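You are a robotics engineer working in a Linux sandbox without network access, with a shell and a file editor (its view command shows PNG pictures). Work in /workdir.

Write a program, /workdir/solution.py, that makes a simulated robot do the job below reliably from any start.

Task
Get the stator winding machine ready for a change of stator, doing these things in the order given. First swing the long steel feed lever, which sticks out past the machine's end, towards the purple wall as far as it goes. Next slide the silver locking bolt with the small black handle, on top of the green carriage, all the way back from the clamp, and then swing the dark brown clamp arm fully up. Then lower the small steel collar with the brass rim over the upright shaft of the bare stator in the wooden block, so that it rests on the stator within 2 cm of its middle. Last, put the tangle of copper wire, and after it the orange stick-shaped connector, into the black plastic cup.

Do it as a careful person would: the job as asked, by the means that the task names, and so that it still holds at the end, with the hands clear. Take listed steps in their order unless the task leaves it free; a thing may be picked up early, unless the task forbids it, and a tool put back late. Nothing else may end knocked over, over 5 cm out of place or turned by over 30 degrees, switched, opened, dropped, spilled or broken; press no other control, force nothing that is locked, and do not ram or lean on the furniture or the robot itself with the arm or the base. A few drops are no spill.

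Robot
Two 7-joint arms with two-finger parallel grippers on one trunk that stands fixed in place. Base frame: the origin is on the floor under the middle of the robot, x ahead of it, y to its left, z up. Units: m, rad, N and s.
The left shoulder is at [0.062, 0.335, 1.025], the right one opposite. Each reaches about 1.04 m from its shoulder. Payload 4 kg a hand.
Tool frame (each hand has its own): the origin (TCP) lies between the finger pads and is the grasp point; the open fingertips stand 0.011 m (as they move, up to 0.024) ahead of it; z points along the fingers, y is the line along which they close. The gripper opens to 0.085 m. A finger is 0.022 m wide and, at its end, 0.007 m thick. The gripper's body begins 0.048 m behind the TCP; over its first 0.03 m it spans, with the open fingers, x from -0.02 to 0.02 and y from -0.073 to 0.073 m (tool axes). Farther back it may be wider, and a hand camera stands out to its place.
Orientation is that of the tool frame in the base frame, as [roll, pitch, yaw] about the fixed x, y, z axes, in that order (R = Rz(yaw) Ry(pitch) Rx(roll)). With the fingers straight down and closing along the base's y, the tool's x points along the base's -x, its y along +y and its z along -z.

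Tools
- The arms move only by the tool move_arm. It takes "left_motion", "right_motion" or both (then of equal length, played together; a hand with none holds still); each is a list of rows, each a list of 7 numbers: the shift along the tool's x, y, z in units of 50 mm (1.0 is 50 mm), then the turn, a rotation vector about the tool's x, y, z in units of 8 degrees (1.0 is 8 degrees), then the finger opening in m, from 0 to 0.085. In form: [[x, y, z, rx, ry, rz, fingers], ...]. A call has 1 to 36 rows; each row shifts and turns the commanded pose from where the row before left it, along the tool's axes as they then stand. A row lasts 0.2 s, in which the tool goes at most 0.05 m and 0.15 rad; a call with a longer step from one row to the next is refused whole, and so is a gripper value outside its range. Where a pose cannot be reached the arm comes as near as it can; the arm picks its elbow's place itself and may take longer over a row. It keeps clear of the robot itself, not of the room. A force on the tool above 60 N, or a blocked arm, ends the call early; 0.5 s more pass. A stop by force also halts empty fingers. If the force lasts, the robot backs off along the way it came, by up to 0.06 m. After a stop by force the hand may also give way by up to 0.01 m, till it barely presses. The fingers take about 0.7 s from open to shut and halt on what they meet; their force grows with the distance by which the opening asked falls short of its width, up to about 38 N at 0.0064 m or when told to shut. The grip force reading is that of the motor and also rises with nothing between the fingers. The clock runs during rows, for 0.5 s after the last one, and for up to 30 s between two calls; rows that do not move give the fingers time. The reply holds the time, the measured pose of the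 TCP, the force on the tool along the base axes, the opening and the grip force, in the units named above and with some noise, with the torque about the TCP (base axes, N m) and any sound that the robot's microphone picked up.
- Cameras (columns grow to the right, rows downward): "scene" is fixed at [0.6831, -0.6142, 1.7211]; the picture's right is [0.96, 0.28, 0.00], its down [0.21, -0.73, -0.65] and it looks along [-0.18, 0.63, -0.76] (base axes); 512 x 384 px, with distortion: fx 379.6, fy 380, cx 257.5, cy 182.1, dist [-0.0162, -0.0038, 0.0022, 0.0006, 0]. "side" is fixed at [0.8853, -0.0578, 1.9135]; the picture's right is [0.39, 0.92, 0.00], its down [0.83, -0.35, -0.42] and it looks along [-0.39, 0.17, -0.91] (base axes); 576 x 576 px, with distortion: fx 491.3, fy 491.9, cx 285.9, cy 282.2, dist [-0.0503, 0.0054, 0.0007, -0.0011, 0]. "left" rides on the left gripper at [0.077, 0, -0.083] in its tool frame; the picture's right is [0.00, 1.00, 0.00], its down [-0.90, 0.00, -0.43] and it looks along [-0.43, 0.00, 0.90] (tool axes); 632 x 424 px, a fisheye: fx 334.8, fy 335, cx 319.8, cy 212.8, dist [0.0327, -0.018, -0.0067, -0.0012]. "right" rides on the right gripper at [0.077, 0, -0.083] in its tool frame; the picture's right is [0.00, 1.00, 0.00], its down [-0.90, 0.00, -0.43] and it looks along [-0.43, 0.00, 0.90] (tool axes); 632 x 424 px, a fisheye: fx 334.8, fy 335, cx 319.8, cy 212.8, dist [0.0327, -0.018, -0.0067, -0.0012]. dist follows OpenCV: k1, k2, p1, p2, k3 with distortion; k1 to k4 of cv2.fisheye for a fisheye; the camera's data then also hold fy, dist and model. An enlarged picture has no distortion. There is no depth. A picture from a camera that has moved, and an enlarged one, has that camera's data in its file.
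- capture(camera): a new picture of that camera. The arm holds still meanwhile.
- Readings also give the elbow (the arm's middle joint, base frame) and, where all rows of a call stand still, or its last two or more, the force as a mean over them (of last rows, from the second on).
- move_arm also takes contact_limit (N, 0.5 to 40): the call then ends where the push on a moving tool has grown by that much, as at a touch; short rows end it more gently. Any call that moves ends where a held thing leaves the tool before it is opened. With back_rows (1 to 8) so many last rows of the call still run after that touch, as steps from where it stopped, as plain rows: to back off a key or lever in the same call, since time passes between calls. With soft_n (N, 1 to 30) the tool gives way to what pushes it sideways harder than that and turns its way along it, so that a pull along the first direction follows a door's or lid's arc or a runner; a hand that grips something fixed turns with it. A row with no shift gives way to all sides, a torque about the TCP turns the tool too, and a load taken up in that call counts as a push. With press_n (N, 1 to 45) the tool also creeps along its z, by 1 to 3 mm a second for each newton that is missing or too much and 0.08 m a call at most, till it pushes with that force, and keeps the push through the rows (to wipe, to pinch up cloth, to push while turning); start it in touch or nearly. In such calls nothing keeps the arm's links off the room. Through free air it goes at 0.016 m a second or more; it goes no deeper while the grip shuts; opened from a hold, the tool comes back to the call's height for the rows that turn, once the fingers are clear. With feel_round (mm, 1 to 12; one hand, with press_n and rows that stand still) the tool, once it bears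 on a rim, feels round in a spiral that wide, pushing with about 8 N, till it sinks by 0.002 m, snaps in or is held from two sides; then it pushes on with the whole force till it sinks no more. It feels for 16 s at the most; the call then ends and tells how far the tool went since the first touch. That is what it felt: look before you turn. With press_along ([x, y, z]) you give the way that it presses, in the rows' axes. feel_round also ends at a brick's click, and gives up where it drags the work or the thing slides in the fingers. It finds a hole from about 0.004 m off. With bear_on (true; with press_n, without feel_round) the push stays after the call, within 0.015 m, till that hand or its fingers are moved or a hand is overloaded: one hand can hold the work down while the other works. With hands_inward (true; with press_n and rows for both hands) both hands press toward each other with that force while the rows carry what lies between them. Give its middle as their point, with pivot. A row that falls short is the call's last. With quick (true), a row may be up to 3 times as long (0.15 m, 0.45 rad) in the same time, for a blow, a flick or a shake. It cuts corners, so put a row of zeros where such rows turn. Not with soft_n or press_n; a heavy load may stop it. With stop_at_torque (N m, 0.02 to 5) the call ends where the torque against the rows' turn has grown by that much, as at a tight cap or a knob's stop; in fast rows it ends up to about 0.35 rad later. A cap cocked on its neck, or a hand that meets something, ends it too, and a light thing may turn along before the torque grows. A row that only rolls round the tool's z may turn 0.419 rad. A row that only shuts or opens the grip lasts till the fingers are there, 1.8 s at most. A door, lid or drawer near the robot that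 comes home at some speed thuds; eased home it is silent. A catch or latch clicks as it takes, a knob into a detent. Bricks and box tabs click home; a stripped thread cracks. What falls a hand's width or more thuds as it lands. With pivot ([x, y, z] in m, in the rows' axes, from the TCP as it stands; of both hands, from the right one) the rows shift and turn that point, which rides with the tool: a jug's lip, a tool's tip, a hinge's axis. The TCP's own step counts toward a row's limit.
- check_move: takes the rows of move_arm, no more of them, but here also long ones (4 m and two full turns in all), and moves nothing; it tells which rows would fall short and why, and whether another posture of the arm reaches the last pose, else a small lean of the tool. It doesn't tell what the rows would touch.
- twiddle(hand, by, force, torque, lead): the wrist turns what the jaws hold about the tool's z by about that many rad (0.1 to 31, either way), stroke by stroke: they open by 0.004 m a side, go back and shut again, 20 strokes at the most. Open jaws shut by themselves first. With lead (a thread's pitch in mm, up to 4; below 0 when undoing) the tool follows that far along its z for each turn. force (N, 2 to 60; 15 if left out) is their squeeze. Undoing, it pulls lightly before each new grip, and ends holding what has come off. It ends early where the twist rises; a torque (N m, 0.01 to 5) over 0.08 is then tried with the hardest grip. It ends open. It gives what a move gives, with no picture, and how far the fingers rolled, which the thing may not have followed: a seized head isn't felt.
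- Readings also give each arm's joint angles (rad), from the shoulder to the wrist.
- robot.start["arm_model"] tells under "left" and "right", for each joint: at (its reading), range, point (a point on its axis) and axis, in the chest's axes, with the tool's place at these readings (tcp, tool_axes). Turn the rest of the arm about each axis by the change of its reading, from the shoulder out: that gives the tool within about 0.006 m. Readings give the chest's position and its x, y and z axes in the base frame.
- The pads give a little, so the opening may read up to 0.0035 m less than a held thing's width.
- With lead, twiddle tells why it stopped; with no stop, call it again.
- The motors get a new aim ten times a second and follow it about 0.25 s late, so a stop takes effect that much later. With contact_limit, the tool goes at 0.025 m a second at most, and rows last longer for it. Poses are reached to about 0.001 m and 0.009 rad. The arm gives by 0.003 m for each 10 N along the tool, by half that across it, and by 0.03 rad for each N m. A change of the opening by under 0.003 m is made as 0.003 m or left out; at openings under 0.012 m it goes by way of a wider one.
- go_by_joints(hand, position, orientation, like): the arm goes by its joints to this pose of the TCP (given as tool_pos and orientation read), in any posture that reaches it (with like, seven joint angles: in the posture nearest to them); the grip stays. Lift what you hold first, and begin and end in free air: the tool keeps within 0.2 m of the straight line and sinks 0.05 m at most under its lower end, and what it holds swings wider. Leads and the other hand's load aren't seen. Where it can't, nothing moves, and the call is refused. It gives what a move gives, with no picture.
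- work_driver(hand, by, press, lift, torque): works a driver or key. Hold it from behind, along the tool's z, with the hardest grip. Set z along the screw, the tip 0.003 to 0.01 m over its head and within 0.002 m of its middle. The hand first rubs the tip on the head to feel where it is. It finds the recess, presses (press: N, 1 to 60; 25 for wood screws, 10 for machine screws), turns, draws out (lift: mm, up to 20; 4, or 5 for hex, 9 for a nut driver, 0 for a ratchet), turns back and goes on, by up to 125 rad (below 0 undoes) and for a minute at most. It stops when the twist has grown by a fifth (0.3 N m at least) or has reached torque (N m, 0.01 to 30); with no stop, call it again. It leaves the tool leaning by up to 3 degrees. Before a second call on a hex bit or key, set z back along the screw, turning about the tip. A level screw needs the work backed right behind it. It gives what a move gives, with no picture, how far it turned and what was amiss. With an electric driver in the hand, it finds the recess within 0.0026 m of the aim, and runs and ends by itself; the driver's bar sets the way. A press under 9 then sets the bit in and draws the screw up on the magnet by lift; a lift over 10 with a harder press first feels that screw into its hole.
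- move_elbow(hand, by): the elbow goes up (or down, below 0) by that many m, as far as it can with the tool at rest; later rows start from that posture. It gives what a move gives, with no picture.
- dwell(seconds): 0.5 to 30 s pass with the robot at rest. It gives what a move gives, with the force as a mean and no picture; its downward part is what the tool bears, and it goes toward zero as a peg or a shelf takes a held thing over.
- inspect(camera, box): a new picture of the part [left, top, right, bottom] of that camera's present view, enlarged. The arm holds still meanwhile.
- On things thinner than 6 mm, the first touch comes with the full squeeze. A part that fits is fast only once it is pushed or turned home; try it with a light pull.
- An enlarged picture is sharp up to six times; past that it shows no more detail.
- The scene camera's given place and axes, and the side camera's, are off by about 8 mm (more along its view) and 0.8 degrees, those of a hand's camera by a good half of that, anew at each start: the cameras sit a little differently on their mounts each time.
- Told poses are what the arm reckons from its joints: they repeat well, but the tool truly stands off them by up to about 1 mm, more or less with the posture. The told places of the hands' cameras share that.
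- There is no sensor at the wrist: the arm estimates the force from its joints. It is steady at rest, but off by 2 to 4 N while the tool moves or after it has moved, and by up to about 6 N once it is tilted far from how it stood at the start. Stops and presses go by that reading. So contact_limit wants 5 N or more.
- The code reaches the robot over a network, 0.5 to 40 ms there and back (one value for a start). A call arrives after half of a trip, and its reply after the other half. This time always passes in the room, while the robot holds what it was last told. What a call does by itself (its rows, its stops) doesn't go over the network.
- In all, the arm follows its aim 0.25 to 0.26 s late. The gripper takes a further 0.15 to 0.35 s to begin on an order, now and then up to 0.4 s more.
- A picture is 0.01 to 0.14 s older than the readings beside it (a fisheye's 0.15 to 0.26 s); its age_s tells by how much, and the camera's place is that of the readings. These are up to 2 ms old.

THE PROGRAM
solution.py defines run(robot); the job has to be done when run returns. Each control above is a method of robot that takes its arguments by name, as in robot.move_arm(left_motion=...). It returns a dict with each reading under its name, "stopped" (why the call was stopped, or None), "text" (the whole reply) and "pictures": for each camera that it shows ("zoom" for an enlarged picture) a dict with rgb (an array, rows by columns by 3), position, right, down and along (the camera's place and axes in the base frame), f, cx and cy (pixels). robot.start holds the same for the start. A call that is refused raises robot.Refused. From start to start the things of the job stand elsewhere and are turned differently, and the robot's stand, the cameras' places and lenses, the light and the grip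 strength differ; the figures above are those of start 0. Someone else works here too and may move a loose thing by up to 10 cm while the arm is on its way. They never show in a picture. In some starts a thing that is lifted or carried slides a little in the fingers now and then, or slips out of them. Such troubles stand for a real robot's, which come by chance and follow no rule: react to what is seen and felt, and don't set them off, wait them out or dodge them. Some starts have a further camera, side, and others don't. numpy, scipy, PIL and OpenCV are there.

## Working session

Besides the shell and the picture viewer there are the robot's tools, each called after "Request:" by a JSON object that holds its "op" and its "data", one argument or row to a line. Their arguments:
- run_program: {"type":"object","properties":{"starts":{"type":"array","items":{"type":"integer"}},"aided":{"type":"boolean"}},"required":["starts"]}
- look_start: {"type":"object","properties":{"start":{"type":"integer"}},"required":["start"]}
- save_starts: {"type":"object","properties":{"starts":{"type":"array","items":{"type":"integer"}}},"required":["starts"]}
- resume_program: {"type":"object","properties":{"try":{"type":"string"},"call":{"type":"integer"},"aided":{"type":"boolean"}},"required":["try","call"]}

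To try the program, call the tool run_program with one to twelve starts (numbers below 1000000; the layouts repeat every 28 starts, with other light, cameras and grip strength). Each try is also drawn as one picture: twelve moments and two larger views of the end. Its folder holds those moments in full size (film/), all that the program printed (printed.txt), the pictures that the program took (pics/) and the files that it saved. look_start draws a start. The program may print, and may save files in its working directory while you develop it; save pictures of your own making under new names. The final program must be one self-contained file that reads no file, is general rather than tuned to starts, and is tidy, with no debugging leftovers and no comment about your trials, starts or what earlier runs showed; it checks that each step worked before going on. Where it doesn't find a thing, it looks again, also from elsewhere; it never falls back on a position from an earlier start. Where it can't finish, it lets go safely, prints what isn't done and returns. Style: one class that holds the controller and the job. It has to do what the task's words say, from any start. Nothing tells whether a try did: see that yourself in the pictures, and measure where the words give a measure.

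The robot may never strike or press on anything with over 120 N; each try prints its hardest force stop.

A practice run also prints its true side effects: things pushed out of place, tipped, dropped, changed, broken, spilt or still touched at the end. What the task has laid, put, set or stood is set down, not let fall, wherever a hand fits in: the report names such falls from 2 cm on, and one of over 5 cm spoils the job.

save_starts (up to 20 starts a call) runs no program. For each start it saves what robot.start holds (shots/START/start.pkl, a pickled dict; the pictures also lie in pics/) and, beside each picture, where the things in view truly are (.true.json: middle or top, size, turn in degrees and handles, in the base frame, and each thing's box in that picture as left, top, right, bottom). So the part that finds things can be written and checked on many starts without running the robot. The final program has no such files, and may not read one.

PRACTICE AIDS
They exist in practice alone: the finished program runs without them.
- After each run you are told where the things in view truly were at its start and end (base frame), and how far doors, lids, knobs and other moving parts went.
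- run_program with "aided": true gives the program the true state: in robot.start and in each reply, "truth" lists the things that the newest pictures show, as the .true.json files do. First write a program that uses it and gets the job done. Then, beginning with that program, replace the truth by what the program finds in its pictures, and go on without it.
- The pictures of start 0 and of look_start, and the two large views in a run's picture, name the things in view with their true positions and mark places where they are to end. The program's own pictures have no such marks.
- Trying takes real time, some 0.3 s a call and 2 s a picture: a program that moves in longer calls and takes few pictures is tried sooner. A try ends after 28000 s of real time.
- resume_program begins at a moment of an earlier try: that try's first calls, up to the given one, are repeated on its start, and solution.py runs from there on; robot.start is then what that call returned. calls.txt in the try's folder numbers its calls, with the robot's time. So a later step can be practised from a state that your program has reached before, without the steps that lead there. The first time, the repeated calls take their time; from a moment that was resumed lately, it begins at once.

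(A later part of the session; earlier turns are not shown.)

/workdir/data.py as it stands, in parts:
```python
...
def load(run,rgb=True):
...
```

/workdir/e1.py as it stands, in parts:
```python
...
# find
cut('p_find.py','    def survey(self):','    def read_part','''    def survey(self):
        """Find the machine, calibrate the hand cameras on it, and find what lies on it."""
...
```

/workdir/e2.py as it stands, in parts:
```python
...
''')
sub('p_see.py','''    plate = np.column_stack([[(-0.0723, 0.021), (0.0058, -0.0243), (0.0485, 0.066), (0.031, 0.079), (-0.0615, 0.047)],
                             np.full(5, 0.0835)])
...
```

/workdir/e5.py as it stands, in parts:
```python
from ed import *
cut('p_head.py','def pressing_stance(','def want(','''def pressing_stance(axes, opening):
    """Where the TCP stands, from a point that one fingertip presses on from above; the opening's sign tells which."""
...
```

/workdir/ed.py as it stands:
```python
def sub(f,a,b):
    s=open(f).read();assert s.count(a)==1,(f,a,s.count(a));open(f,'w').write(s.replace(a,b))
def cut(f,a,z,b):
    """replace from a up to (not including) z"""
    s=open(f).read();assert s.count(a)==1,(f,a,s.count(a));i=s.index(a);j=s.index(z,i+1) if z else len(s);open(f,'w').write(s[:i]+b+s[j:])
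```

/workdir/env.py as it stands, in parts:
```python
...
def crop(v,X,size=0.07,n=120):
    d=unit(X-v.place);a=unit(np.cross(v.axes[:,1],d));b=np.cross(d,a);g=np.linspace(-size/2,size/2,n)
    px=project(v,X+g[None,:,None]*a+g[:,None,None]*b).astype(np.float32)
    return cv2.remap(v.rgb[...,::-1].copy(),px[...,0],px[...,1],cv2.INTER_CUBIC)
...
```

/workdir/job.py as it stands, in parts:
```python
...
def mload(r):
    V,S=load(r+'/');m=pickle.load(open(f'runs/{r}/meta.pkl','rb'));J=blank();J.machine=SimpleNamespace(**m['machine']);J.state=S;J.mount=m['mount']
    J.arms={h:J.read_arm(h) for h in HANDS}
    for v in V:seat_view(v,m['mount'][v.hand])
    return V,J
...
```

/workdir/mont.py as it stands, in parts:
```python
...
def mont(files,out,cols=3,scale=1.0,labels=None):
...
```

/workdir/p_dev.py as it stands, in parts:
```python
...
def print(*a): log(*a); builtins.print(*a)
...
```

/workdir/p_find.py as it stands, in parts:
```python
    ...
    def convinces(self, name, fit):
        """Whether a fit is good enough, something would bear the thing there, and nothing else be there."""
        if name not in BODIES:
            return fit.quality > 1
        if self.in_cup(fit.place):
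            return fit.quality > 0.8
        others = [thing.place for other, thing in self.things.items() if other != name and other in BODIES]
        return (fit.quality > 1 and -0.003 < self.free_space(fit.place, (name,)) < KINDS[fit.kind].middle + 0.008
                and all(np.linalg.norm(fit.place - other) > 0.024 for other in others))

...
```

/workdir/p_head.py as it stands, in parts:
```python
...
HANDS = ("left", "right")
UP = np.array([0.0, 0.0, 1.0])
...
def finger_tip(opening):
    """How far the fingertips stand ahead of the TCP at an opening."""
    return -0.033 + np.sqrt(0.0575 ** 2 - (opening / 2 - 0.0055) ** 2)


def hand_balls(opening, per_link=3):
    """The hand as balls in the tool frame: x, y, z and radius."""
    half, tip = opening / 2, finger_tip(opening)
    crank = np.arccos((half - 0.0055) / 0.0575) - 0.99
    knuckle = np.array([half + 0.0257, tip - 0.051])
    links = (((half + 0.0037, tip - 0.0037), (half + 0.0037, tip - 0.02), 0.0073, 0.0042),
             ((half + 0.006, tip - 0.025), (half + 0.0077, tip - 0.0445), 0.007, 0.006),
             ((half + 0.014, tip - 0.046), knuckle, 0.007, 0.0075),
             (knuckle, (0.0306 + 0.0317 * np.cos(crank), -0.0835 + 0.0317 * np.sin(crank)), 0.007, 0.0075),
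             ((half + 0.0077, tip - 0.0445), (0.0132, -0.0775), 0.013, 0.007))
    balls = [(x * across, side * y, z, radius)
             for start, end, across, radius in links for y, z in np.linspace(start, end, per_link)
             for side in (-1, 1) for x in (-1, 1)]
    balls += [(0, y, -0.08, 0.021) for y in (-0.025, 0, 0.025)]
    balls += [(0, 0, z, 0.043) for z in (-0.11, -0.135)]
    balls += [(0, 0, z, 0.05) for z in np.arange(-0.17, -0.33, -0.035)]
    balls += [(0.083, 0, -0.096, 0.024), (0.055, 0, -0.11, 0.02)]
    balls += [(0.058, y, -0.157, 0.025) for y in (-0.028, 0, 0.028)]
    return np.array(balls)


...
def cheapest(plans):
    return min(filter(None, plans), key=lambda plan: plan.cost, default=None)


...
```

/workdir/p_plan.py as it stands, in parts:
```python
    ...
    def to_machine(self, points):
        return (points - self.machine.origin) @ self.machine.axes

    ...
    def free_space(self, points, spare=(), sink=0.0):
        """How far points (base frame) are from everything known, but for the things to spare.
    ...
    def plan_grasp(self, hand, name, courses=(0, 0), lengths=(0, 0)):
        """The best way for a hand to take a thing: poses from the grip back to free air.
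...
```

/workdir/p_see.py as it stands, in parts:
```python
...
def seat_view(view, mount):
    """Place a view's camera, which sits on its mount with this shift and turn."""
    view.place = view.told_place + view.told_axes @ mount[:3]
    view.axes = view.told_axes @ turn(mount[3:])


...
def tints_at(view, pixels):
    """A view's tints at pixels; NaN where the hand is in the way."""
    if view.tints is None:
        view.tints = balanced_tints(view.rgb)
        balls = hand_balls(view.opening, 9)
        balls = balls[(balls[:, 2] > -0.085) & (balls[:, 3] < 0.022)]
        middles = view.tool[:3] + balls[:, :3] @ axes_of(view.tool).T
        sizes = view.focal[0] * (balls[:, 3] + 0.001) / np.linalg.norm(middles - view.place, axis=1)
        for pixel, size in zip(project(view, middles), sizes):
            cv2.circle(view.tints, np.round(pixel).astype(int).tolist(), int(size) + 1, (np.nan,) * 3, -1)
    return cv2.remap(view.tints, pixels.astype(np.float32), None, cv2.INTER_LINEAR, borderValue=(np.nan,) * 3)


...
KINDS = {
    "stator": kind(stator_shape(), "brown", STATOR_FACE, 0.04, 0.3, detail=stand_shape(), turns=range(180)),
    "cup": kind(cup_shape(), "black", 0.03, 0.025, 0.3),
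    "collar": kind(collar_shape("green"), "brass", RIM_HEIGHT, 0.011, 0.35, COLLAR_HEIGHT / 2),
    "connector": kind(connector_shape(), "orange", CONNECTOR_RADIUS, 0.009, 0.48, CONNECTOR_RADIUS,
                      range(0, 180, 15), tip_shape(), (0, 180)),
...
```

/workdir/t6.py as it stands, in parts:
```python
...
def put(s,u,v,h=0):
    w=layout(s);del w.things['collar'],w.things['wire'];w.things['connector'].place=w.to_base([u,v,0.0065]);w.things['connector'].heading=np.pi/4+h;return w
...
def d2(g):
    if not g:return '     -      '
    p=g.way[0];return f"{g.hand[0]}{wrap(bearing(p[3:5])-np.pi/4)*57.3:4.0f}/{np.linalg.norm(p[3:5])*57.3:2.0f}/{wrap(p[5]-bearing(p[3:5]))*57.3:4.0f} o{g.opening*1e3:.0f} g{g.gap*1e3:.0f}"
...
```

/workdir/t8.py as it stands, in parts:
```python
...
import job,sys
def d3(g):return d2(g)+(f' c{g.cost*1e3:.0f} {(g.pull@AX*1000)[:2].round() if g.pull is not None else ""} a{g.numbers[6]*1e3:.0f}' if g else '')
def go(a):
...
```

```bash
cd /workdir && grep -v "snap\|n[0-9]* \[.*\] *$" runs/030_start47/log.txt | cut -c1-250 | head -70; python3 summ.py 030 | cut -c1-1500; grep -n "plan_take" -A16 runs/030_start47/log.txt | head -50 | cut -c1-220
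```

```text
* find connector False  TRUE [0.619, -0.054, 0.856] yaw-45.0 tilt90 
* find connector False  TRUE [0.619, -0.054, 0.856] yaw-45.0 tilt90 
* find connector False  TRUE [0.619, -0.054, 0.856] yaw-45.0 tilt90 
* find connector False  TRUE [0.619, -0.054, 0.856] yaw-45.0 tilt90 
* find connector False  TRUE [0.619, -0.054, 0.856] yaw-45.0 tilt90 
* find connector False  TRUE [0.619, -0.054, 0.856] yaw-45.0 tilt90 
* find connector False  TRUE [0.619, -0.054, 0.856] yaw-45.0 tilt90 
* find connector False  TRUE [0.619, -0.054, 0.856] yaw-45.0 tilt90 
* find connector True <c[ 0.6234 -0.0516  0.8565] h43 q1.44> TRUE [0.619, -0.054, 0.856] yaw-45.0 tilt90 err[4.4 2.4 0.5] 
* plan_take connector <left [0.606, -0.068, 0.91, 1.08, 0.652, -1.109] o0.076 gap2.8 c32.6 pull[-0.0651 -0.0186  0.    ]>   
* fit_thing connector <c[ 0.6221 -0.0533  0.8565] h45 q0.26>   
* confirm connector False  TRUE [0.619, -0.054, 0.856] yaw-45.0 tilt90 
* watch connector False   
* take connector False   
* find connector True <c[ 0.6233 -0.0499  0.8565] h44 q1.36> TRUE [0.619, -0.054, 0.856] yaw-45.0 tilt90 err[4.3 4.1 0.5] 
* plan_take connector <left [0.614, -0.058, 0.91, 1.142, 0.599, -1.115] o0.074 gap1.7 c36.5 pull[-0.0628 -0.028   0.    ]>   
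* fit_thing connector <c[ 0.6235 -0.051   0.8565] h47 q0.50>   
* confirm connector False  TRUE [0.619, -0.054, 0.856] yaw-45.0 tilt90 
* watch connector False   
* take connector False   
* find connector False  TRUE [0.619, -0.054, 0.856] yaw-45.0 tilt90 
* find connector False  TRUE [0.619, -0.054, 0.856] yaw-45.0 tilt90 
* find connector True <c[ 0.6289 -0.0456  0.8565] h45 q1.27> TRUE [0.619, -0.054, 0.856] yaw-45.0 tilt90 err[9.9 8.4 0.5] 
* plan_take connector <left [0.615, -0.058, 0.909, 1.143, 0.581, -1.138] o0.074 gap1.3 c36.7 pull[-0.0766 -0.0303  0.    ]>   
* fit_thing connector <c[ 0.6276 -0.0471  0.8565] h47 q0.41>   
* confirm connector False  TRUE [0.619, -0.054, 0.856] yaw-45.0 tilt90 
* watch connector False   
* take connector False   
* find connector True <c[ 0.6231 -0.0504  0.8565] h224 q1.13> TRUE [0.619, -0.054, 0.856] yaw-45.0 tilt90 err[4.1 3.6 0.5] 
* plan_take connector <left [0.613, -0.06, 0.912, 1.153, 0.569, -1.144] o0.080 gap1.7 c44.6 pull[-0.0677 -0.0272  0.    ]>   
* watch connector True   
* watch connector True   
  [136] t716 l n6 [0.6103, -0.0633, 0.9162] F[-2.3, -0.7, -1.0] o0.08 g0.7 q[0.9, 1.1, -0.4, 1.3, 1.6, 1.6, -0.7] stopped in row 3 (left hand): the force on the tool changed by as much as w  
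* drag connector None   
* take connector False   
* find connector True <c[ 0.6239 -0.0492  0.8565] h43 q1.25> TRUE [0.619, -0.054, 0.856] yaw-45.0 tilt90 err[4.9 4.8 0.5] 
* plan_take connector <left [0.605, -0.068, 0.911, 1.081, 0.718, -1.184] o0.076 gap1.6 c41.9 pull[-0.0454 -0.0218  0.    ]>   
* fit_thing connector <c[ 0.6275 -0.0466  0.8565] h45 q0.32>   
* confirm connector False  TRUE [0.619, -0.054, 0.856] yaw-45.0 tilt90 
* watch connector False   
* take connector False   
* find connector True <c[ 0.6235 -0.0498  0.8565] h224 q1.17> TRUE [0.619, -0.054, 0.856] yaw-45.0 tilt90 err[4.5 4.2 0.5] 
* plan_take connector <left [0.608, -0.064, 0.91, 1.204, 0.482, -1.287] o0.076 gap1.1 c44.7 pull[-0.081  -0.0394  0.    ]>   
* watch connector True   
* watch connector True   
  [176] t848 l n5 [0.6071, -0.065, 0.9127] F[-3.5, -2.4, -2.7] o0.0762 g1.7 q[0.8, 1.1, -0.5, 1.3, 1.8, 1.6, -0.7] stopped in row 3 (left hand): the force on the tool changed by as much as w  
* drag connector None   
* take connector False   
* find connector False  TRUE [0.62, -0.054, 0.856] yaw-45.0 tilt90 
* find connector False  TRUE [0.62, -0.054, 0.856] yaw-45.0 tilt90 
* find connector False  TRUE [0.62, -0.054, 0.856] yaw-45.0 tilt90 
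* find connector True <c[ 0.6272 -0.0419  0.8735] h44 q1.18> TRUE [0.62, -0.054, 0.856] yaw-45.0 tilt90 err[ 7.2 12.1 17.5] 
* plan_take connector <left [0.633, -0.032, 0.905, -0.005, -0.189, -2.028] o0.000 gap3.4 c27.8 pull[0.0057 0.0143 0.    ]>   
* watch connector True   
* watch connector True   
* drag connector None   
* take connector False   
* find connector True <c[ 0.6239 -0.0488  0.8565] h222 q1.11> TRUE [0.62, -0.054, 0.856] yaw-45.0 tilt90 err[3.9 5.2 0.5] 
* plan_take connector <left [0.609, -0.062, 0.909, 1.108, 0.672, -1.021] o0.074 gap1.0 c48.4 pull[-0.0488 -0.0155  0.    ]>   
* watch connector True   
* watch connector True   
  [239] t1025 l n6 [0.6083, -0.0629, 0.9093] F[-2.8, -0.8, 3.4] o0.0736 g0.0 q[1.1, 1.1, 0.1, 1.2, 1.3, 1.4, -0.7] stopped in row 6 (left hand): the force on the tool changed by as much as w  
* drag connector None   
* take connector False   
* find connector False  TRUE [0.617, -0.053, 0.856] yaw-38.0 tilt90 
* find connector False  TRUE [0.617, -0.053, 0.856] yaw-38.0 tilt90 
* find connector False  TRUE [0.617, -0.053, 0.856] yaw-38.0 tilt90 
* find connector False  TRUE [0.617, -0.053, 0.856] yaw-38.0 tilt90 
* find connector False  TRUE [0.617, -0.053, 0.856] yaw-38.0 tilt90 
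* find connector False  TRUE [0.617, -0.053, 0.856] yaw-38.0 tilt90 
030_start47 con-NO con-NO con-NO con-NO con-NO con-NO con-NO con-NO con1.4 |conl ~0.2 GONE no con1.3 |conl ~0.5 GONE no con-NO con-NO con1.2 |conl ~0.4 GONE no con1.1 |conl DRAG no con1.2 |conl ~0.3 GONE no con1.1 |conl DRAG no con-NO con-NO con-NO con1.1 |conl DRAG no con1.1 |conl DRAG no con-NO con-NO con-NO con-NO con-NO con-NO con-NO con-NO con1.1 |conl DRAG no con-NO con-NO con-NO con-NO con-NO con-NO con-NO con-NO con1.2 |conl ~0.3 GONE no con-NO con-NO con-NO con-NO con-NO con-NO con-NO con-NO con1.1 |conl ~0.3 GONE no con-NO con-NO con1.0 |conl DRAG no con-NO con-NO con1.2 |conl ~0.3 GONE no con-NO con-NO con-NO con-NO con-NO con-NO con-NO con-NO con1.1 |conl DRAG no <<Traceback (most recent call last):>> <<  File "solution.py", line 1609, in run>> <<    job.lost_at['connector'] = job.to_base([-0.08, 0.06, 0.0065]); job.put_in_cup('connector')>> <<                                                                   ~~~~~~~~~~~~~~^^^^^^^^^^^^^>> <<  File "solution.py", line 1482, in put_in_cup>> <<    raise RuntimeError(f"the {name} doesn't get into the cup")>> <<RuntimeError: the connector doesn't get into the cup>>
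54:* plan_take connector <left [0.606, -0.068, 0.91, 1.08, 0.652, -1.109] o0.076 gap2.8 c32.6 pull[-0.0651 -0.0186  0.    ]>   
55-  [65] t497 l n3 [0.5375, -0.0605, 1.0236] F[-0.1, 0.2, -0.9] o0.08 g0.1 q[0.6, 0.8, -0.6, 0.8, 0.6, 1.6, -2.5]   
56-  [66] t504 l n34 [0.5246, -0.0915, 0.9204] F[-2.6, -0.2, 0.9] o0.08 g0.1 q[1.0, 1.1, -0.4, 1.2, 1.5, 1.7, -0.7]   
57-  [68] snap 20 left ['watch:connector', 'take:connector', 'put_in_cup:connector']
58-* fit_thing connector <c[ 0.6221 -0.0533  0.8565] h45 q0.26>   
59-* confirm connector False  TRUE [0.619, -0.054, 0.856] yaw-45.0 tilt90 
60-* watch connector False   
61-* take connector False   
62-  [69] t511 l n23 [0.5284, -0.1326, 0.9578] F[-2.4, 0.8, 2.1] o0.08 g0.0 q[1.0, 1.1, -0.4, 0.7, 1.2, 1.8, -2.0]   
63-  [71] snap 21 left ['look', 'whereabouts:connector', 'put_in_cup:connector']
64-  [72] t514 l n10 [0.5968, -0.0706, 1.0153] F[-2.0, 1.0, 1.6] o0.08 g0.1 q[0.6, 1.0, -0.7, 0.5, 0.7, 1.7, -2.2]   
65-  [74] snap 22 left ['look', 'whereabouts:connector', 'put_in_cup:connector']
66-  [75] t520 l n20 [0.5405, 0.0068, 1.0628] F[-2.3, -2.9, -1.0] o0.08 g0.0 q[-0.2, 0.6, -1.3, 1.6, 0.9, 1.0, -0.7]   
67-  [77] snap 23 left ['look', 'whereabouts:connector', 'put_in_cup:connector']
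68-  [78] t526 l n21 [0.5836, 0.1091, 1.0116] F[-1.3, -2.2, 0.4] o0.08 g0.1 q[-0.6, 1.4, -1.9, 1.6, 1.1, 1.1, 1.3]   
69-  [80] snap 24 left ['look', 'whereabouts:connector', 'put_in_cup:connector']
70-* find connector True <c[ 0.6233 -0.0499  0.8565] h44 q1.36> TRUE [0.619, -0.054, 0.856] yaw-45.0 tilt90 err[4.3 4.1 0.5] 
71:* plan_take connector <left [0.614, -0.058, 0.91, 1.142, 0.599, -1.115] o0.074 gap1.7 c36.5 pull[-0.0628 -0.028   0.    ]>   
72-  [81] t558 l n3 [0.5835, 0.1092, 1.0119] F[-1.6, -2.5, 0.5] o0.08 g0.1 q[-0.6, 1.4, -1.9, 1.6, 1.1, 1.1, 1.3]   
73-  [82] t564 l n29 [0.5342, -0.0849, 0.9234] F[-3.8, 0.7, 1.2] o0.08 g0.0 q[1.0, 1.1, -0.5, 1.3, 1.6, 1.7, -0.8]   
74-  [84] snap 25 left ['watch:connector', 'take:connector', 'put_in_cup:connector']
75-* fit_thing connector <c[ 0.6235 -0.051   0.8565] h47 q0.50>   
76-* confirm connector False  TRUE [0.619, -0.054, 0.856] yaw-45.0 tilt90 
77-* watch connector False   
78-* take connector False   
79-  [85] t570 l n17 [0.5286, -0.0167, 1.0635] F[-0.8, -0.8, 1.1] o0.08 g0.1 q[0.1, 0.5, -1.1, 1.5, 0.9, 1.0, -1.0]   
80-  [87] snap 26 left ['look', 'whereabouts:connector', 'put_in_cup:connector']
81-  [88] t573 l n10 [0.6023, 0.1168, 1.0118] F[-1.7, -2.0, 0.2] o0.08 g0.2 q[-0.7, 1.2, -1.6, 1.5, 0.6, 0.9, -0.1]   
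82-  [90] snap 27 left ['look', 'whereabouts:connector', 'put_in_cup:connector']
83-  [91] t578 l n15 [0.5966, -0.0335, 1.083] F[-1.6, -0.9, 0.4] o0.08 g0.2 q[0.3, 1.0, -1.3, 0.6, 1.0, 1.8, 0.8]   
84-  [93] snap 28 left ['look', 'whereabouts:connector', 'put_in_cup:connector']
85-  [94] t582 l n10 [0.5832, 0.1123, 1.0132] F[-2.2, -1.5, 1.3] o0.08 g0.1 q[-0.7, 1.3, -1.8, 1.6, 1.0, 1.0, 1.3]   
86-  [96] snap 29 left ['look', 'whereabouts:connector', 'put_in_cup:connector']
87-* find connector False  TRUE [0.619, -0.054, 0.856] yaw-45.0 tilt90 
--
99:* plan_take connector <left [0.615, -0.058, 0.909, 1.143, 0.581, -1.138] o0.074 gap1.3 c36.7 pull[-0.0766 -0.0303  0.    ]>   
100-  [110] t644 r n24 [0.5109, -0.3751, 1.2048] F[0.8, 0.5, -2.6] o0.0506 g0.1 q[-0.6, 0.3, -0.7, 1.1, 0.2, 1.7, -0.2]   
101-  [111] t645 l n3 [0.4866, 0.4878, 1.2056] F[-0.8, -1.9, 0.6] o0.0768 g0.0 q[-1.0, 0.5, -1.3, 1.0, 0.6, 1.8, -0.4]   
102-  [112] t651 l n26 [0.5342, -0.0725, 0.9201] F[-7.2, -3.3, 5.8] o0.0768 g0.1 q[0.9, 1.1, -0.5, 1.3, 1.6, 1.7, -0.8]   
103-  [114] snap 34 left ['watch:connector', 'take:connector', 'put_in_cup:connector']
104-* fit_thing connector <c[ 0.6276 -0.0471  0.8565] h47 q0.41>   
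105-* confirm connector False  TRUE [0.619, -0.054, 0.856] yaw-45.0 tilt90 
106-* watch connector False   
107-* take connector False   
108-  [115] t656 l n18 [0.536, -0.0099, 1.0608] F[-3.0, -2.2, 1.0] o0.0768 g0.0 q[0.1, 0.5, -1.1, 1.5, 0.9, 1.0, -1.0]   
109-  [117] snap 35 left ['look', 'whereabouts:connector', 'put_in_cup:connector']
110-  [118] t660 l n11 [0.5998, 0.152, 0.9635] F[-2.3, -1.7, 1.7] o0.0768 g0.1 q[-0.8, 1.5, -1.7, 1.6, 0.7, 0.8, 0.0]   
111-  [120] snap 36 left ['look', 'whereabouts:connector', 'put_in_cup:connector']
112-  [121] t665 l n18 [0.6112, 0.0751, 0.9583] F[-1.9, -1.3, 0.3] o0.0768 g0.1 q[-0.6, 1.5, -1.8, 1.6, 1.2, 1.0, 1.3]   
113-  [123] snap 37 left ['look', 'whereabouts:connector', 'put_in_cup:connector']
```

```bash
cd /workdir && ls runs/030_start47/pics | head -5; ls runs/030_start47/pics | wc -l; cat mont.py; python3 - <<'EOF'
from job import *
r='030_start47'
V,S=load(r+'/')
print(len(V))
EOF
cat data.py | head -40
```

```text
188_left.json
188_left.png
191_left.json
191_left.png
194_left.json
346
import sys,cv2,numpy as np
def mont(files,out,cols=3,scale=1.0,labels=None):
    ims=[cv2.imread(f) if isinstance(f,str) else f for f in files]
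    ims=[cv2.resize(i,None,fx=scale,fy=scale,interpolation=cv2.INTER_AREA if scale<1 else cv2.INTER_CUBIC) for i in ims]
    h=max(i.shape[0] for i in ims);w=max(i.shape[1] for i in ims)
    rows=(len(ims)+cols-1)//cols
    M=np.zeros((rows*h,cols*w,3),np.uint8)
    for k,i in enumerate(ims):
        y,x=k//cols*h,k%cols*w
        M[y:y+i.shape[0],x:x+i.shape[1]]=i
        l=labels[k] if labels else (files[k][-32:] if isinstance(files[k],str) else str(k))
        cv2.putText(M,str(l),(x+3,y+14),0,0.45,(0,255,255),1)
    cv2.imwrite(out,M)
if __name__=='__main__':
    mont(sys.argv[4:],sys.argv[1],int(sys.argv[2]),float(sys.argv[3]))
173
import pickle,glob,cv2,numpy as np,sys
from types import SimpleNamespace
np.set_printoptions(suppress=True,precision=4,linewidth=200)
def load(run,rgb=True):
    d=(glob.glob(f'runs/{run}') or glob.glob(f'runs/{run}*'))[0];m=pickle.load(open(d+'/meta.pkl','rb'))
    F=sorted((f for f in glob.glob(d+'/pics/*.png') if '/000_' not in f),key=lambda f:int(f.split('/')[-1].split('_')[0]))
    V=[]
    for v,f in zip(m['views'],F):
        v=SimpleNamespace(**v,file=f,features=None,tints=None)
        if rgb:v.rgb=cv2.imread(f)[...,::-1].copy()
        v.T={t['name']:t for t in v.truth or []};V.append(v)
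    return V,m['start']
def story(run):
    V,_=load(run,False);last={}
    for k,v in enumerate(V):
        for n,t in v.T.items():
            p=np.array(t.get('centre',t.get('top')))
            if n in last and np.linalg.norm(p-last[n][0])>0.0015 and n in('fan canopy','shaft spacer collar','copper wire wad','orange lead connector','bare stator','spanner','wooden stator stand') and not(v.held or V[k-1].held):print(k,v.call,v.tag[:2],n,'(seen %d)'%last[n][1],np.round((p-last[n][0])*1000),p,t.get('yaw'),t.get('tilt'))
            last[n]=p,k
if __name__=='__main__':story(sys.argv[1])
```

```bash
cd /workdir && python3 - <<'EOF'
from job import *
r='030_start47'
V,S=load(r+'/')
m=pickle.load(open(f'runs/{r}/meta.pkl','rb'))
for v in V:seat_view(v,m['mount'][v.hand])
X=np.array([0.621,-0.052,0.875])
mont([crop(v,X,0.22,260)[...,::-1] for v in V[:28]],'v/a.png',7,1.0)
EOF
```

```text
(no output)
```

View /workdir/v/a.png

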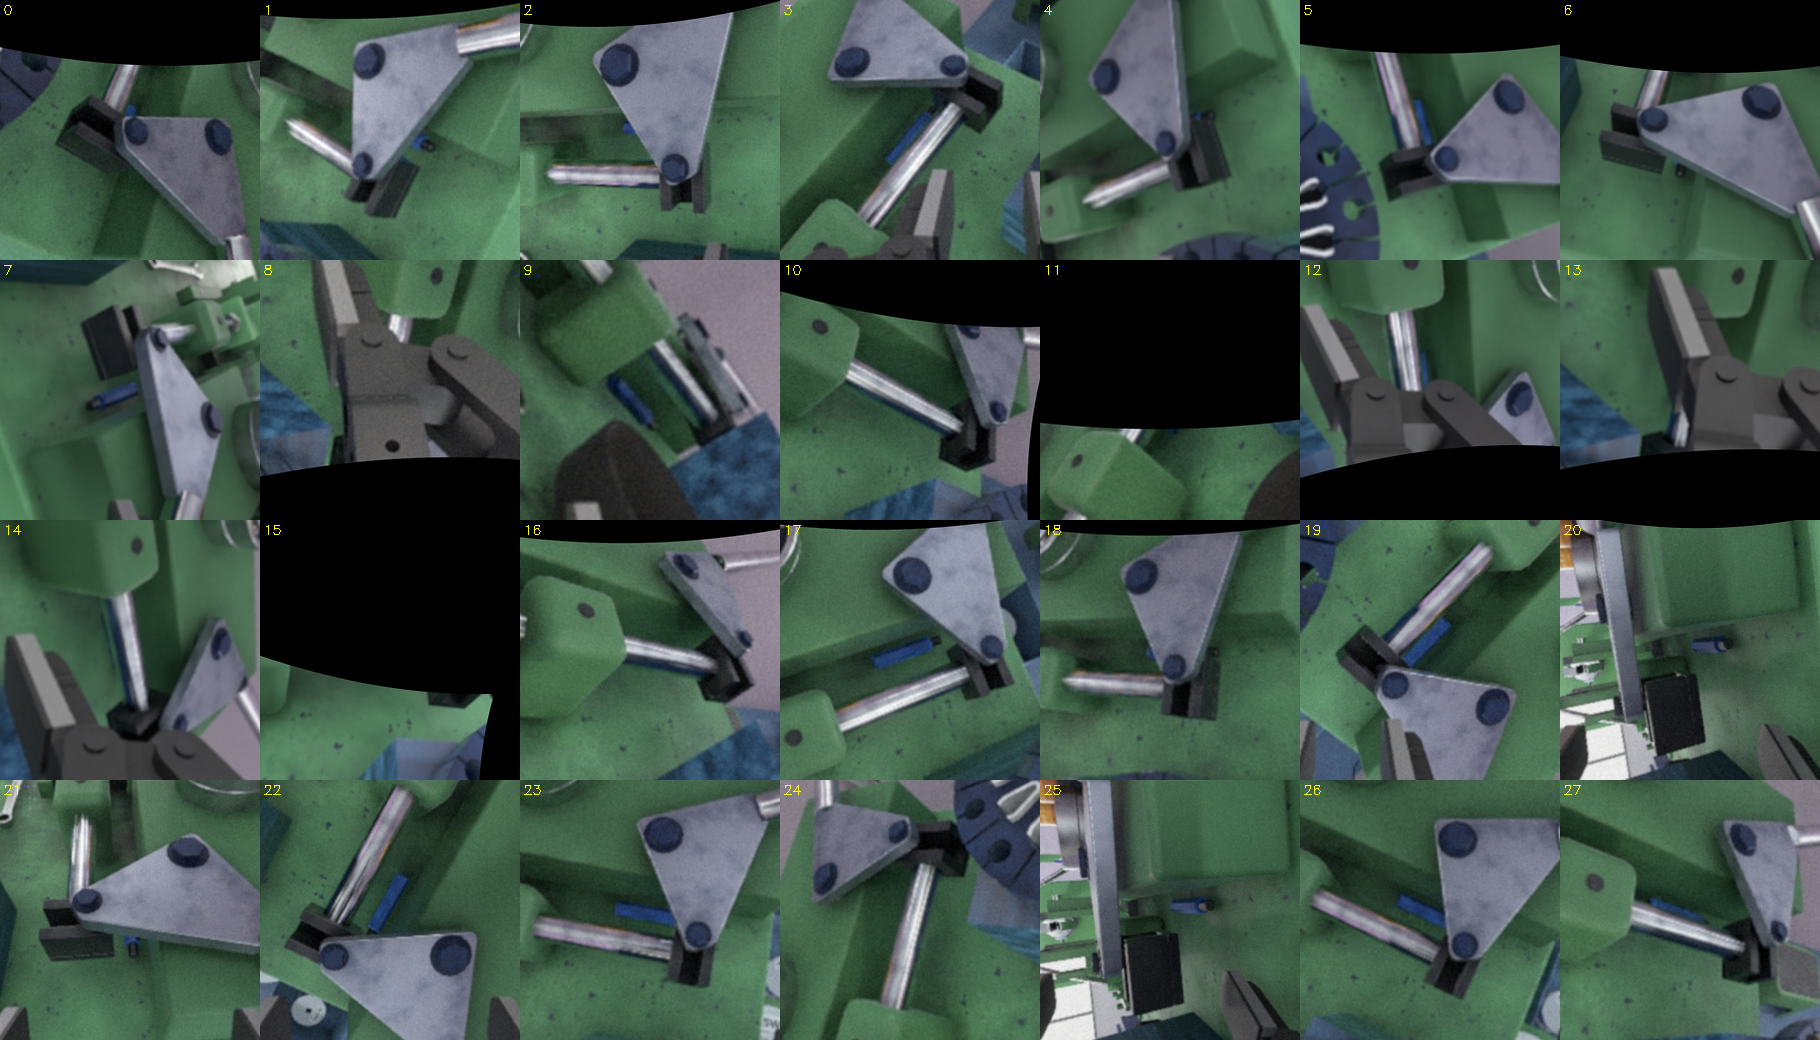

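```bash
cd /workdir && grep -n "drag connector" -B11 runs/030_start47/log.txt | grep -v "watch\|snap" | cut -c1-200 | sed 's/q\[.*\]//' | head -70; python3 - <<'EOF'
from job import *
V,J=mload('029_start47')
print(J.machine)
for p in([0.619,-0.054,0.856],[0.6272,-0.0419,0.8735]):
    J.things={'stator':SimpleNamespace(place=np.array([0.465,0.026,0.85]),heading=0.785)}
    print(J.to_machine(np.array(p)),J.free_space(np.array(p)))
EOF
```

```text
118-  [127] t701 l n3 [0.6066, -0.0209, 1.085] F[-1.8, 0.5, -0.9] o0.0838 g0.0    
119-  [128] t707 l n24 [0.5415, -0.1055, 0.9214] F[-3.5, -1.1, 1.2] o0.0838 g0.1    
122-  [131] t709 l n3 [0.5414, -0.1054, 0.9214] F[-2.8, -0.8, 0.8] o0.08 g0.1    
123-  [132] t712 l n3 [0.6002, -0.0663, 0.9186] F[-2.6, 0.6, 1.2] o0.08 g0.0    
126-  [135] t714 l n1 [0.6098, -0.0633, 0.9167] F[-7.1, -2.2, 0.0] o0.0803 g2.0    
127-  [136] t716 l n6 [0.6103, -0.0633, 0.9162] F[-2.3, -0.7, -1.0] o0.08 g0.7  stopped in row 3 (left hand): the force on the tool changed by as much as w  
128-  [137] t716 l n2 [0.61, -0.0638, 0.9168] F[-6.6, -3.4, -1.9] o0.0803 g2.1    
129:* drag connector None   
--
160-  [168] t838 l n30 [0.5409, -0.1135, 0.9206] F[-3.2, -0.5, 0.0] o0.08 g0.0    
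163-  [171] t840 l n3 [0.5409, -0.1135, 0.9207] F[-3.2, -0.6, -0.1] o0.0762 g0.0    
164-  [172] t844 l n3 [0.5936, -0.069, 0.9168] F[-2.1, -0.4, -0.1] o0.0762 g0.1    
167-  [175] t846 l n1 [0.6059, -0.066, 0.9144] F[-5.5, -4.6, -2.8] o0.0765 g1.0    
168-  [176] t848 l n5 [0.6071, -0.065, 0.9127] F[-3.5, -2.4, -2.7] o0.0762 g1.7  stopped in row 3 (left hand): the force on the tool changed by as much as w  
169-  [177] t853 l n24 [0.5266, -0.1039, 0.9134] F[-2.2, -0.5, 2.0] o0.0762 g0.1    
170-  [178] t855 l n8 [0.605, -0.067, 0.9158] F[-7.8, -4.4, 0.6] o0.0765 g1.9    
171:* drag connector None   
--
197-  [206] t940 l n3 [0.4837, 0.488, 1.2052] F[-3.7, 0.7, 1.1] o0.0285 g0.0    
198-  [207] t946 l n24 [0.6334, -0.02, 0.9941] F[-0.2, -1.9, 0.3] o0.0285 g0.0    
201-  [210] t949 l n3 [0.6336, -0.0199, 0.9939] F[-0.3, -1.8, 0.2] o0.0 g34.5    
202-  [211] t952 l n3 [0.6329, -0.0306, 0.9257] F[-1.9, -0.9, 1.5] o0.0 g35.7    
205-  [214] t954 l n1 [0.6329, -0.0324, 0.9112] F[-1.7, -0.5, 0.2] o0.0 g35.2    
206-  [215] t956 l n6 [0.6325, -0.0319, 0.8994] F[-1.7, -0.3, 2.2] o0.0 g35.2    
207-  [216] t957 l n2 [0.6328, -0.0319, 0.9108] F[-2.0, -0.5, 0.9] o0.0 g35.5    
208:* drag connector None   
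--
222-  [231] t1015 l n28 [0.5382, -0.1092, 0.9203] F[-2.1, -0.8, 0.3] o0.0774 g0.0    
225-  [234] t1017 l n3 [0.5386, -0.109, 0.9204] F[-2.2, -0.5, 0.4] o0.0736 g0.0    
226-  [235] t1021 l n3 [0.596, -0.069, 0.9163] F[-3.0, -0.7, 0.6] o0.0736 g0.1    
229-  [238] t1023 l n1 [0.6086, -0.0621, 0.9154] F[-2.8, -0.7, 0.4] o0.0736 g0.1    
230-  [239] t1025 l n6 [0.6083, -0.0629, 0.9093] F[-2.8, -0.8, 3.4] o0.0736 g0.0  stopped in row 6 (left hand): the force on the tool changed by as much as w  
231-  [240] t1028 l n14 [0.56, -0.0783, 0.9074] F[-2.2, 0.2, 0.5] o0.0736 g0.1    
232-  [241] t1030 l n5 [0.6094, -0.0621, 0.9151] F[-3.2, -1.5, 0.9] o0.0736 g0.1    
233:* drag connector None   
--
290-  [307] t1198 l n3 [0.575, -0.0094, 1.0233] F[-0.7, -1.8, 0.8] o0.0797 g0.0    
291-  [308] t1205 l n29 [0.5343, -0.1216, 0.9222] F[-2.5, 0.2, 0.1] o0.0797 g0.2    
294-  [311] t1207 l n3 [0.5341, -0.1212, 0.9215] F[-2.4, 0.3, 0.3] o0.0755 g0.1    
295-  [312] t1211 l n3 [0.5923, -0.0809, 0.9167] F[-2.9, 0.1, 0.6] o0.0755 g0.0    
298-  [315] t1213 l n1 [0.6048, -0.0742, 0.9168] F[-3.3, -0.5, 1.0] o0.0755 g0.0    
299-  [316] t1214 l n6 [0.6049, -0.0738, 0.9071] F[-2.9, 0.1, 4.7] o0.0755 g0.0    
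300-  [317] t1215 l n2 [0.605, -0.0726, 0.9154] F[-3.3, -0.4, 1.2] o0.0755 g0.2    
301:* drag connector None   
--
448-  [481] t1715 l n3 [0.488, 0.4878, 1.2047] F[-1.7, -2.1, -0.2] o0.0406 g0.0    
449-  [482] t1722 l n30 [0.6124, 0.0111, 0.9667] F[-2.6, -1.1, 1.0] o0.0406 g0.1    
452-  [485] t1724 l n3 [0.6124, 0.0115, 0.9672] F[-2.4, -1.1, 1.1] o0.0368 g0.2    
453-  [486] t1727 l n3 [0.6226, -0.0026, 0.9009] F[-1.2, -3.2, 1.0] o0.0368 g0.1    
456-  [489] t1729 l n1 [0.624, -0.0058, 0.8871] F[-2.4, -3.6, 1.7] o0.0368 g0.0    
457-  [490] t1731 l n6 [0.6248, -0.0053, 0.8785] F[-2.3, -2.9, 5.5] o0.0368 g0.4    
458-  [491] t1732 l n2 [0.6225, -0.0052, 0.8826] F[-1.8, -1.8, 0.6] o0.0368 g0.0    
459:* drag connector None   
--
545-  [587] t2017 l n3 [0.5754, -0.0093, 1.0236] F[-1.5, -2.5, 1.6] o0.0813 g0.1    
546-  [588] t2024 l n29 [0.5361, -0.1241, 0.923] F[-2.7, -1.9, 2.4] o0.0813 g0.1    
549-  [591] t2026 l n3 [0.5358, -0.1237, 0.923] F[-3.2, -1.4, 2.0] o0.0781 g0.1    
550-  [592] t2029 l n3 [0.5936, -0.0848, 0.9187] F[-3.7, -1.0, 0.9] o0.0781 g0.0    
553-  [595] t2031 l n1 [0.6063, -0.0758, 0.9167] F[-2.8, -1.6, -1.1] o0.0781 g0.1    
554-  [596] t2033 l n6 [0.606, -0.0779, 0.9093] F[-4.0, -1.7, 4.6] o0.0781 g0.0    
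555-  [597] t2034 l n2 [0.6069, -0.077, 0.9158] F[-2.8, -1.9, 0.9] o0.0781 g0.1    
556:* drag connector None   
namespace(origin=array([ 0.6427, -0.0797,  0.85  ]), axes=array([[ 0.7148, -0.6993,  0.    ],
       [ 0.6993,  0.7148,  0.    ],
       [ 0.    ,  0.    ,  1.    ]]), lever=np.float64(3.6302848441482056), bolt=0.055, clamp=np.float64(2.151990967709008))
[0.001 0.035 0.006] 0.006000000000000005
[0.0154 0.0379 0.0235] 0.013929707898588883
```

```bash
cd /workdir && python3 - <<'EOF'
from ed import *
cut('p_head.py','def hand_balls(','    balls += [(0, y, -0.08','''def hand_balls(opening, fineness=1):
    """The hand as balls in the tool frame: x, y, z and radius. The fingertips come first."""
    half, tip = opening / 2, finger_tip(opening)
    crank = np.arccos((half - 0.0055) / 0.0575) - 0.99
    knuckle = np.array([half + 0.0257, tip - 0.051])
    links = (((half + 0.0037, tip - 0.0037), (half + 0.0037, tip - 0.02), 3, (-0.0073, 0.0073), 0.0042),
             ((half + 0.006, tip - 0.025), (half + 0.0074, tip - 0.036), 2, (-0.007, 0.007), 0.006),
             ((half + 0.014, tip - 0.046), knuckle, 2, (-0.007, 0.007), 0.0075),
             ((0.0306 + 0.0317 * np.cos(crank), -0.0835 + 0.0317 * np.sin(crank)), knuckle, 4, (-0.007, 0.007), 0.0075),
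             ((half + 0.0077, tip - 0.0445), (0.0132, -0.0775), 6, (-0.013, 0, 0.013), 0.007))
    balls = [(x, side * y, z, radius) for start, end, count, across, radius in links
             for y, z in np.linspace(start, end, count * fineness) for side in (-1, 1) for x in across]
''')
sub('p_see.py','hand_balls(view.opening, 9)','hand_balls(view.opening, 3)')
sub('p_find.py','''        return (fit.quality > 1 and -0.003 < self.free_space(fit.place, (name,)) < KINDS[fit.kind].middle + 0.008
                and all(np.linalg.norm(fit.place - other) > 0.024 for other in others))''','''        room, drop = self.free_space(fit.place - np.outer([0, KINDS[fit.kind].middle], UP), (name,))
        return (fit.quality > 1 and room > -0.003 and drop < 0.006
                and all(np.linalg.norm(fit.place - other) > 0.024 for other in others))''')
EOF
cat > t10.py <<'EOF'
from t6 import *
def go(a):
    w=put(*a);P=[p for p in(w.plan_grasp(h,'connector') for h in HANDS) if p];g=cheapest(P)
    return d2(g).replace(' ','')+(f'c{g.cost*1e3:.0f}' if g else '')
if __name__=='__main__':
    with mp.Pool(2) as P:
        for s in(19,17):
            U=(-0.07,-0.055,-0.04,-0.025,-0.01)
            for v in(0.035,0.047,0.06,0.075):print(s,v,' '.join('%26s'%x for x in P.map(go,[(s,u,v) for u in U])),flush=True)
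EOF
time python3 t10.py; for r in $(ls runs | grep "^02[5-9]"); do python3 data.py $r 2>/dev/null | grep -v "^$" | awk -v r=$r '{print r,$0}' ; done | grep "watch\|lay_in\|sight" | cut -c1-190
```

```text
19 0.035                          -                          -                          -                          -                          -
19 0.047           r-0/37/0o20g1c25           l-9/65/0o22g2c28                          -                          -                          -
19 0.06           l-8/28/0o27g7c13           l-6/58/0o26g7c18          l-13/67/0o28g1c29                          -                          -
19 0.075            l4/30/0o25g6c12            l0/63/0o24g7c15           l-0/56/0o21g3c22           l-2/68/0o23g0c28        l-178/11/0o23g-0c35
17 0.035                          -                          -                          -                          -                          -
17 0.047          r-10/45/0o24g2c25          r-13/54/0o24g1c29                          -                          -                          -
17 0.06          r-14/21/0o28g7c13           r-6/56/0o26g7c19                          -                          -                          -
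17 0.075           r-3/24/0o25g7c10           r-6/45/0o26g7c14          r-10/50/0o27g7c17           r-8/55/0o25g4c22                          -
026_start10 31 195 ['watch:wire', 'take:wire'] copper wire wad (seen 30) [-5. -5.  0.] [0.749 0.24  0.855] -45.0 0
026_start10 34 215 ['watch:wire', 'take:wire'] copper wire wad (seen 33) [-12.  -3.   0.] [0.737 0.237 0.855] -45.0 0
026_start11 34 182 ['watch:wire', 'take:wire'] copper wire wad (seen 33) [-12.  -7.   0.] [0.64  0.208 0.855] -44.0 0
026_start13 30 161 ['watch:wire', 'take:wire'] copper wire wad (seen 29) [-13.  -4.   0.] [0.67  0.241 0.855] -45.0 0
026_start14 19 94 ['watch:collar', 'take:collar'] shaft spacer collar (seen 18) [ -5. -57.   0.] [0.648 0.101 0.865] -31.0 0
026_start5 33 268 ['watch:wire', 'take:wire'] copper wire wad (seen 32) [-9. -5.  0.] [0.743 0.238 0.855] -45.0 0
026_start6 28 154 ['watch:wire', 'take:wire'] copper wire wad (seen 27) [-11.  -3.   0.] [0.667 0.235 0.855] 50.0 0
026_start6 29 162 ['watch:wire', 'take:wire'] copper wire wad (seen 28) [ 16. -26.   0.] [0.683 0.209 0.855] 51.0 0
027_start17 30 165 ['watch:connector', 'take:connector'] orange lead connector (seen 29) [74. 60.  0.] [ 0.647 -0.142  0.856] -45.0 90
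027_start18 37 170 ['watch:wire', 'take:wire'] copper wire wad (seen 36) [-10.  -1.   0.] [0.598 0.169 0.855] -45.0 0
027_start22 19 94 ['watch:collar', 'take:collar'] shaft spacer collar (seen 18) [ 21. -63.   0.] [0.719 0.07  0.865] -38.0 0
027_start23 25 145 ['watch:wire', 'take:wire'] copper wire wad (seen 24) [-8. -8.  0.] [0.707 0.198 0.855] -45.0 0
028_start22 25 139 ['watch:wire', 'take:wire'] copper wire wad (seen 24) [-13. -10.   0.] [0.674 0.239 0.855] -45.0 0
029_start41 24 136 ['watch:wire', 'take:wire'] copper wire wad (seen 23) [-10.  -7.   0.] [0.673 0.238 0.855] -45.0 0
029_start42 24 133 ['watch:wire', 'take:wire'] copper wire wad (seen 23) [-8. -4.  0.] [0.635 0.271 0.855] -45.0 0
029_start44 19 94 ['watch:collar', 'take:collar'] shaft spacer collar (seen 18) [61.  6.  0.] [0.762 0.116 0.865] 51.0 0
029_start46 19 95 ['watch:collar', 'take:collar'] shaft spacer collar (seen 18) [ 20. -53.   0.] [0.639 0.    0.865] -53.0 0
029_start47 30 153 ['watch:connector', 'take:connector'] orange lead connector (seen 29) [81. 43.  0.] [ 0.619 -0.054  0.856] -45.0 90
029_start48 30 204 ['watch:connector', 'take:connector'] orange lead connector (seen 29) [41. 77.  0.] [ 0.65  -0.02   0.856] -45.0 90
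029_start50 25 150 ['watch:wire', 'take:wire'] copper wire wad (seen 24) [-17. -11.   0.] [0.67  0.238 0.855] -45.0 0
real	1m54.586s
user	3m3.578s
sys	0m12.389s
```

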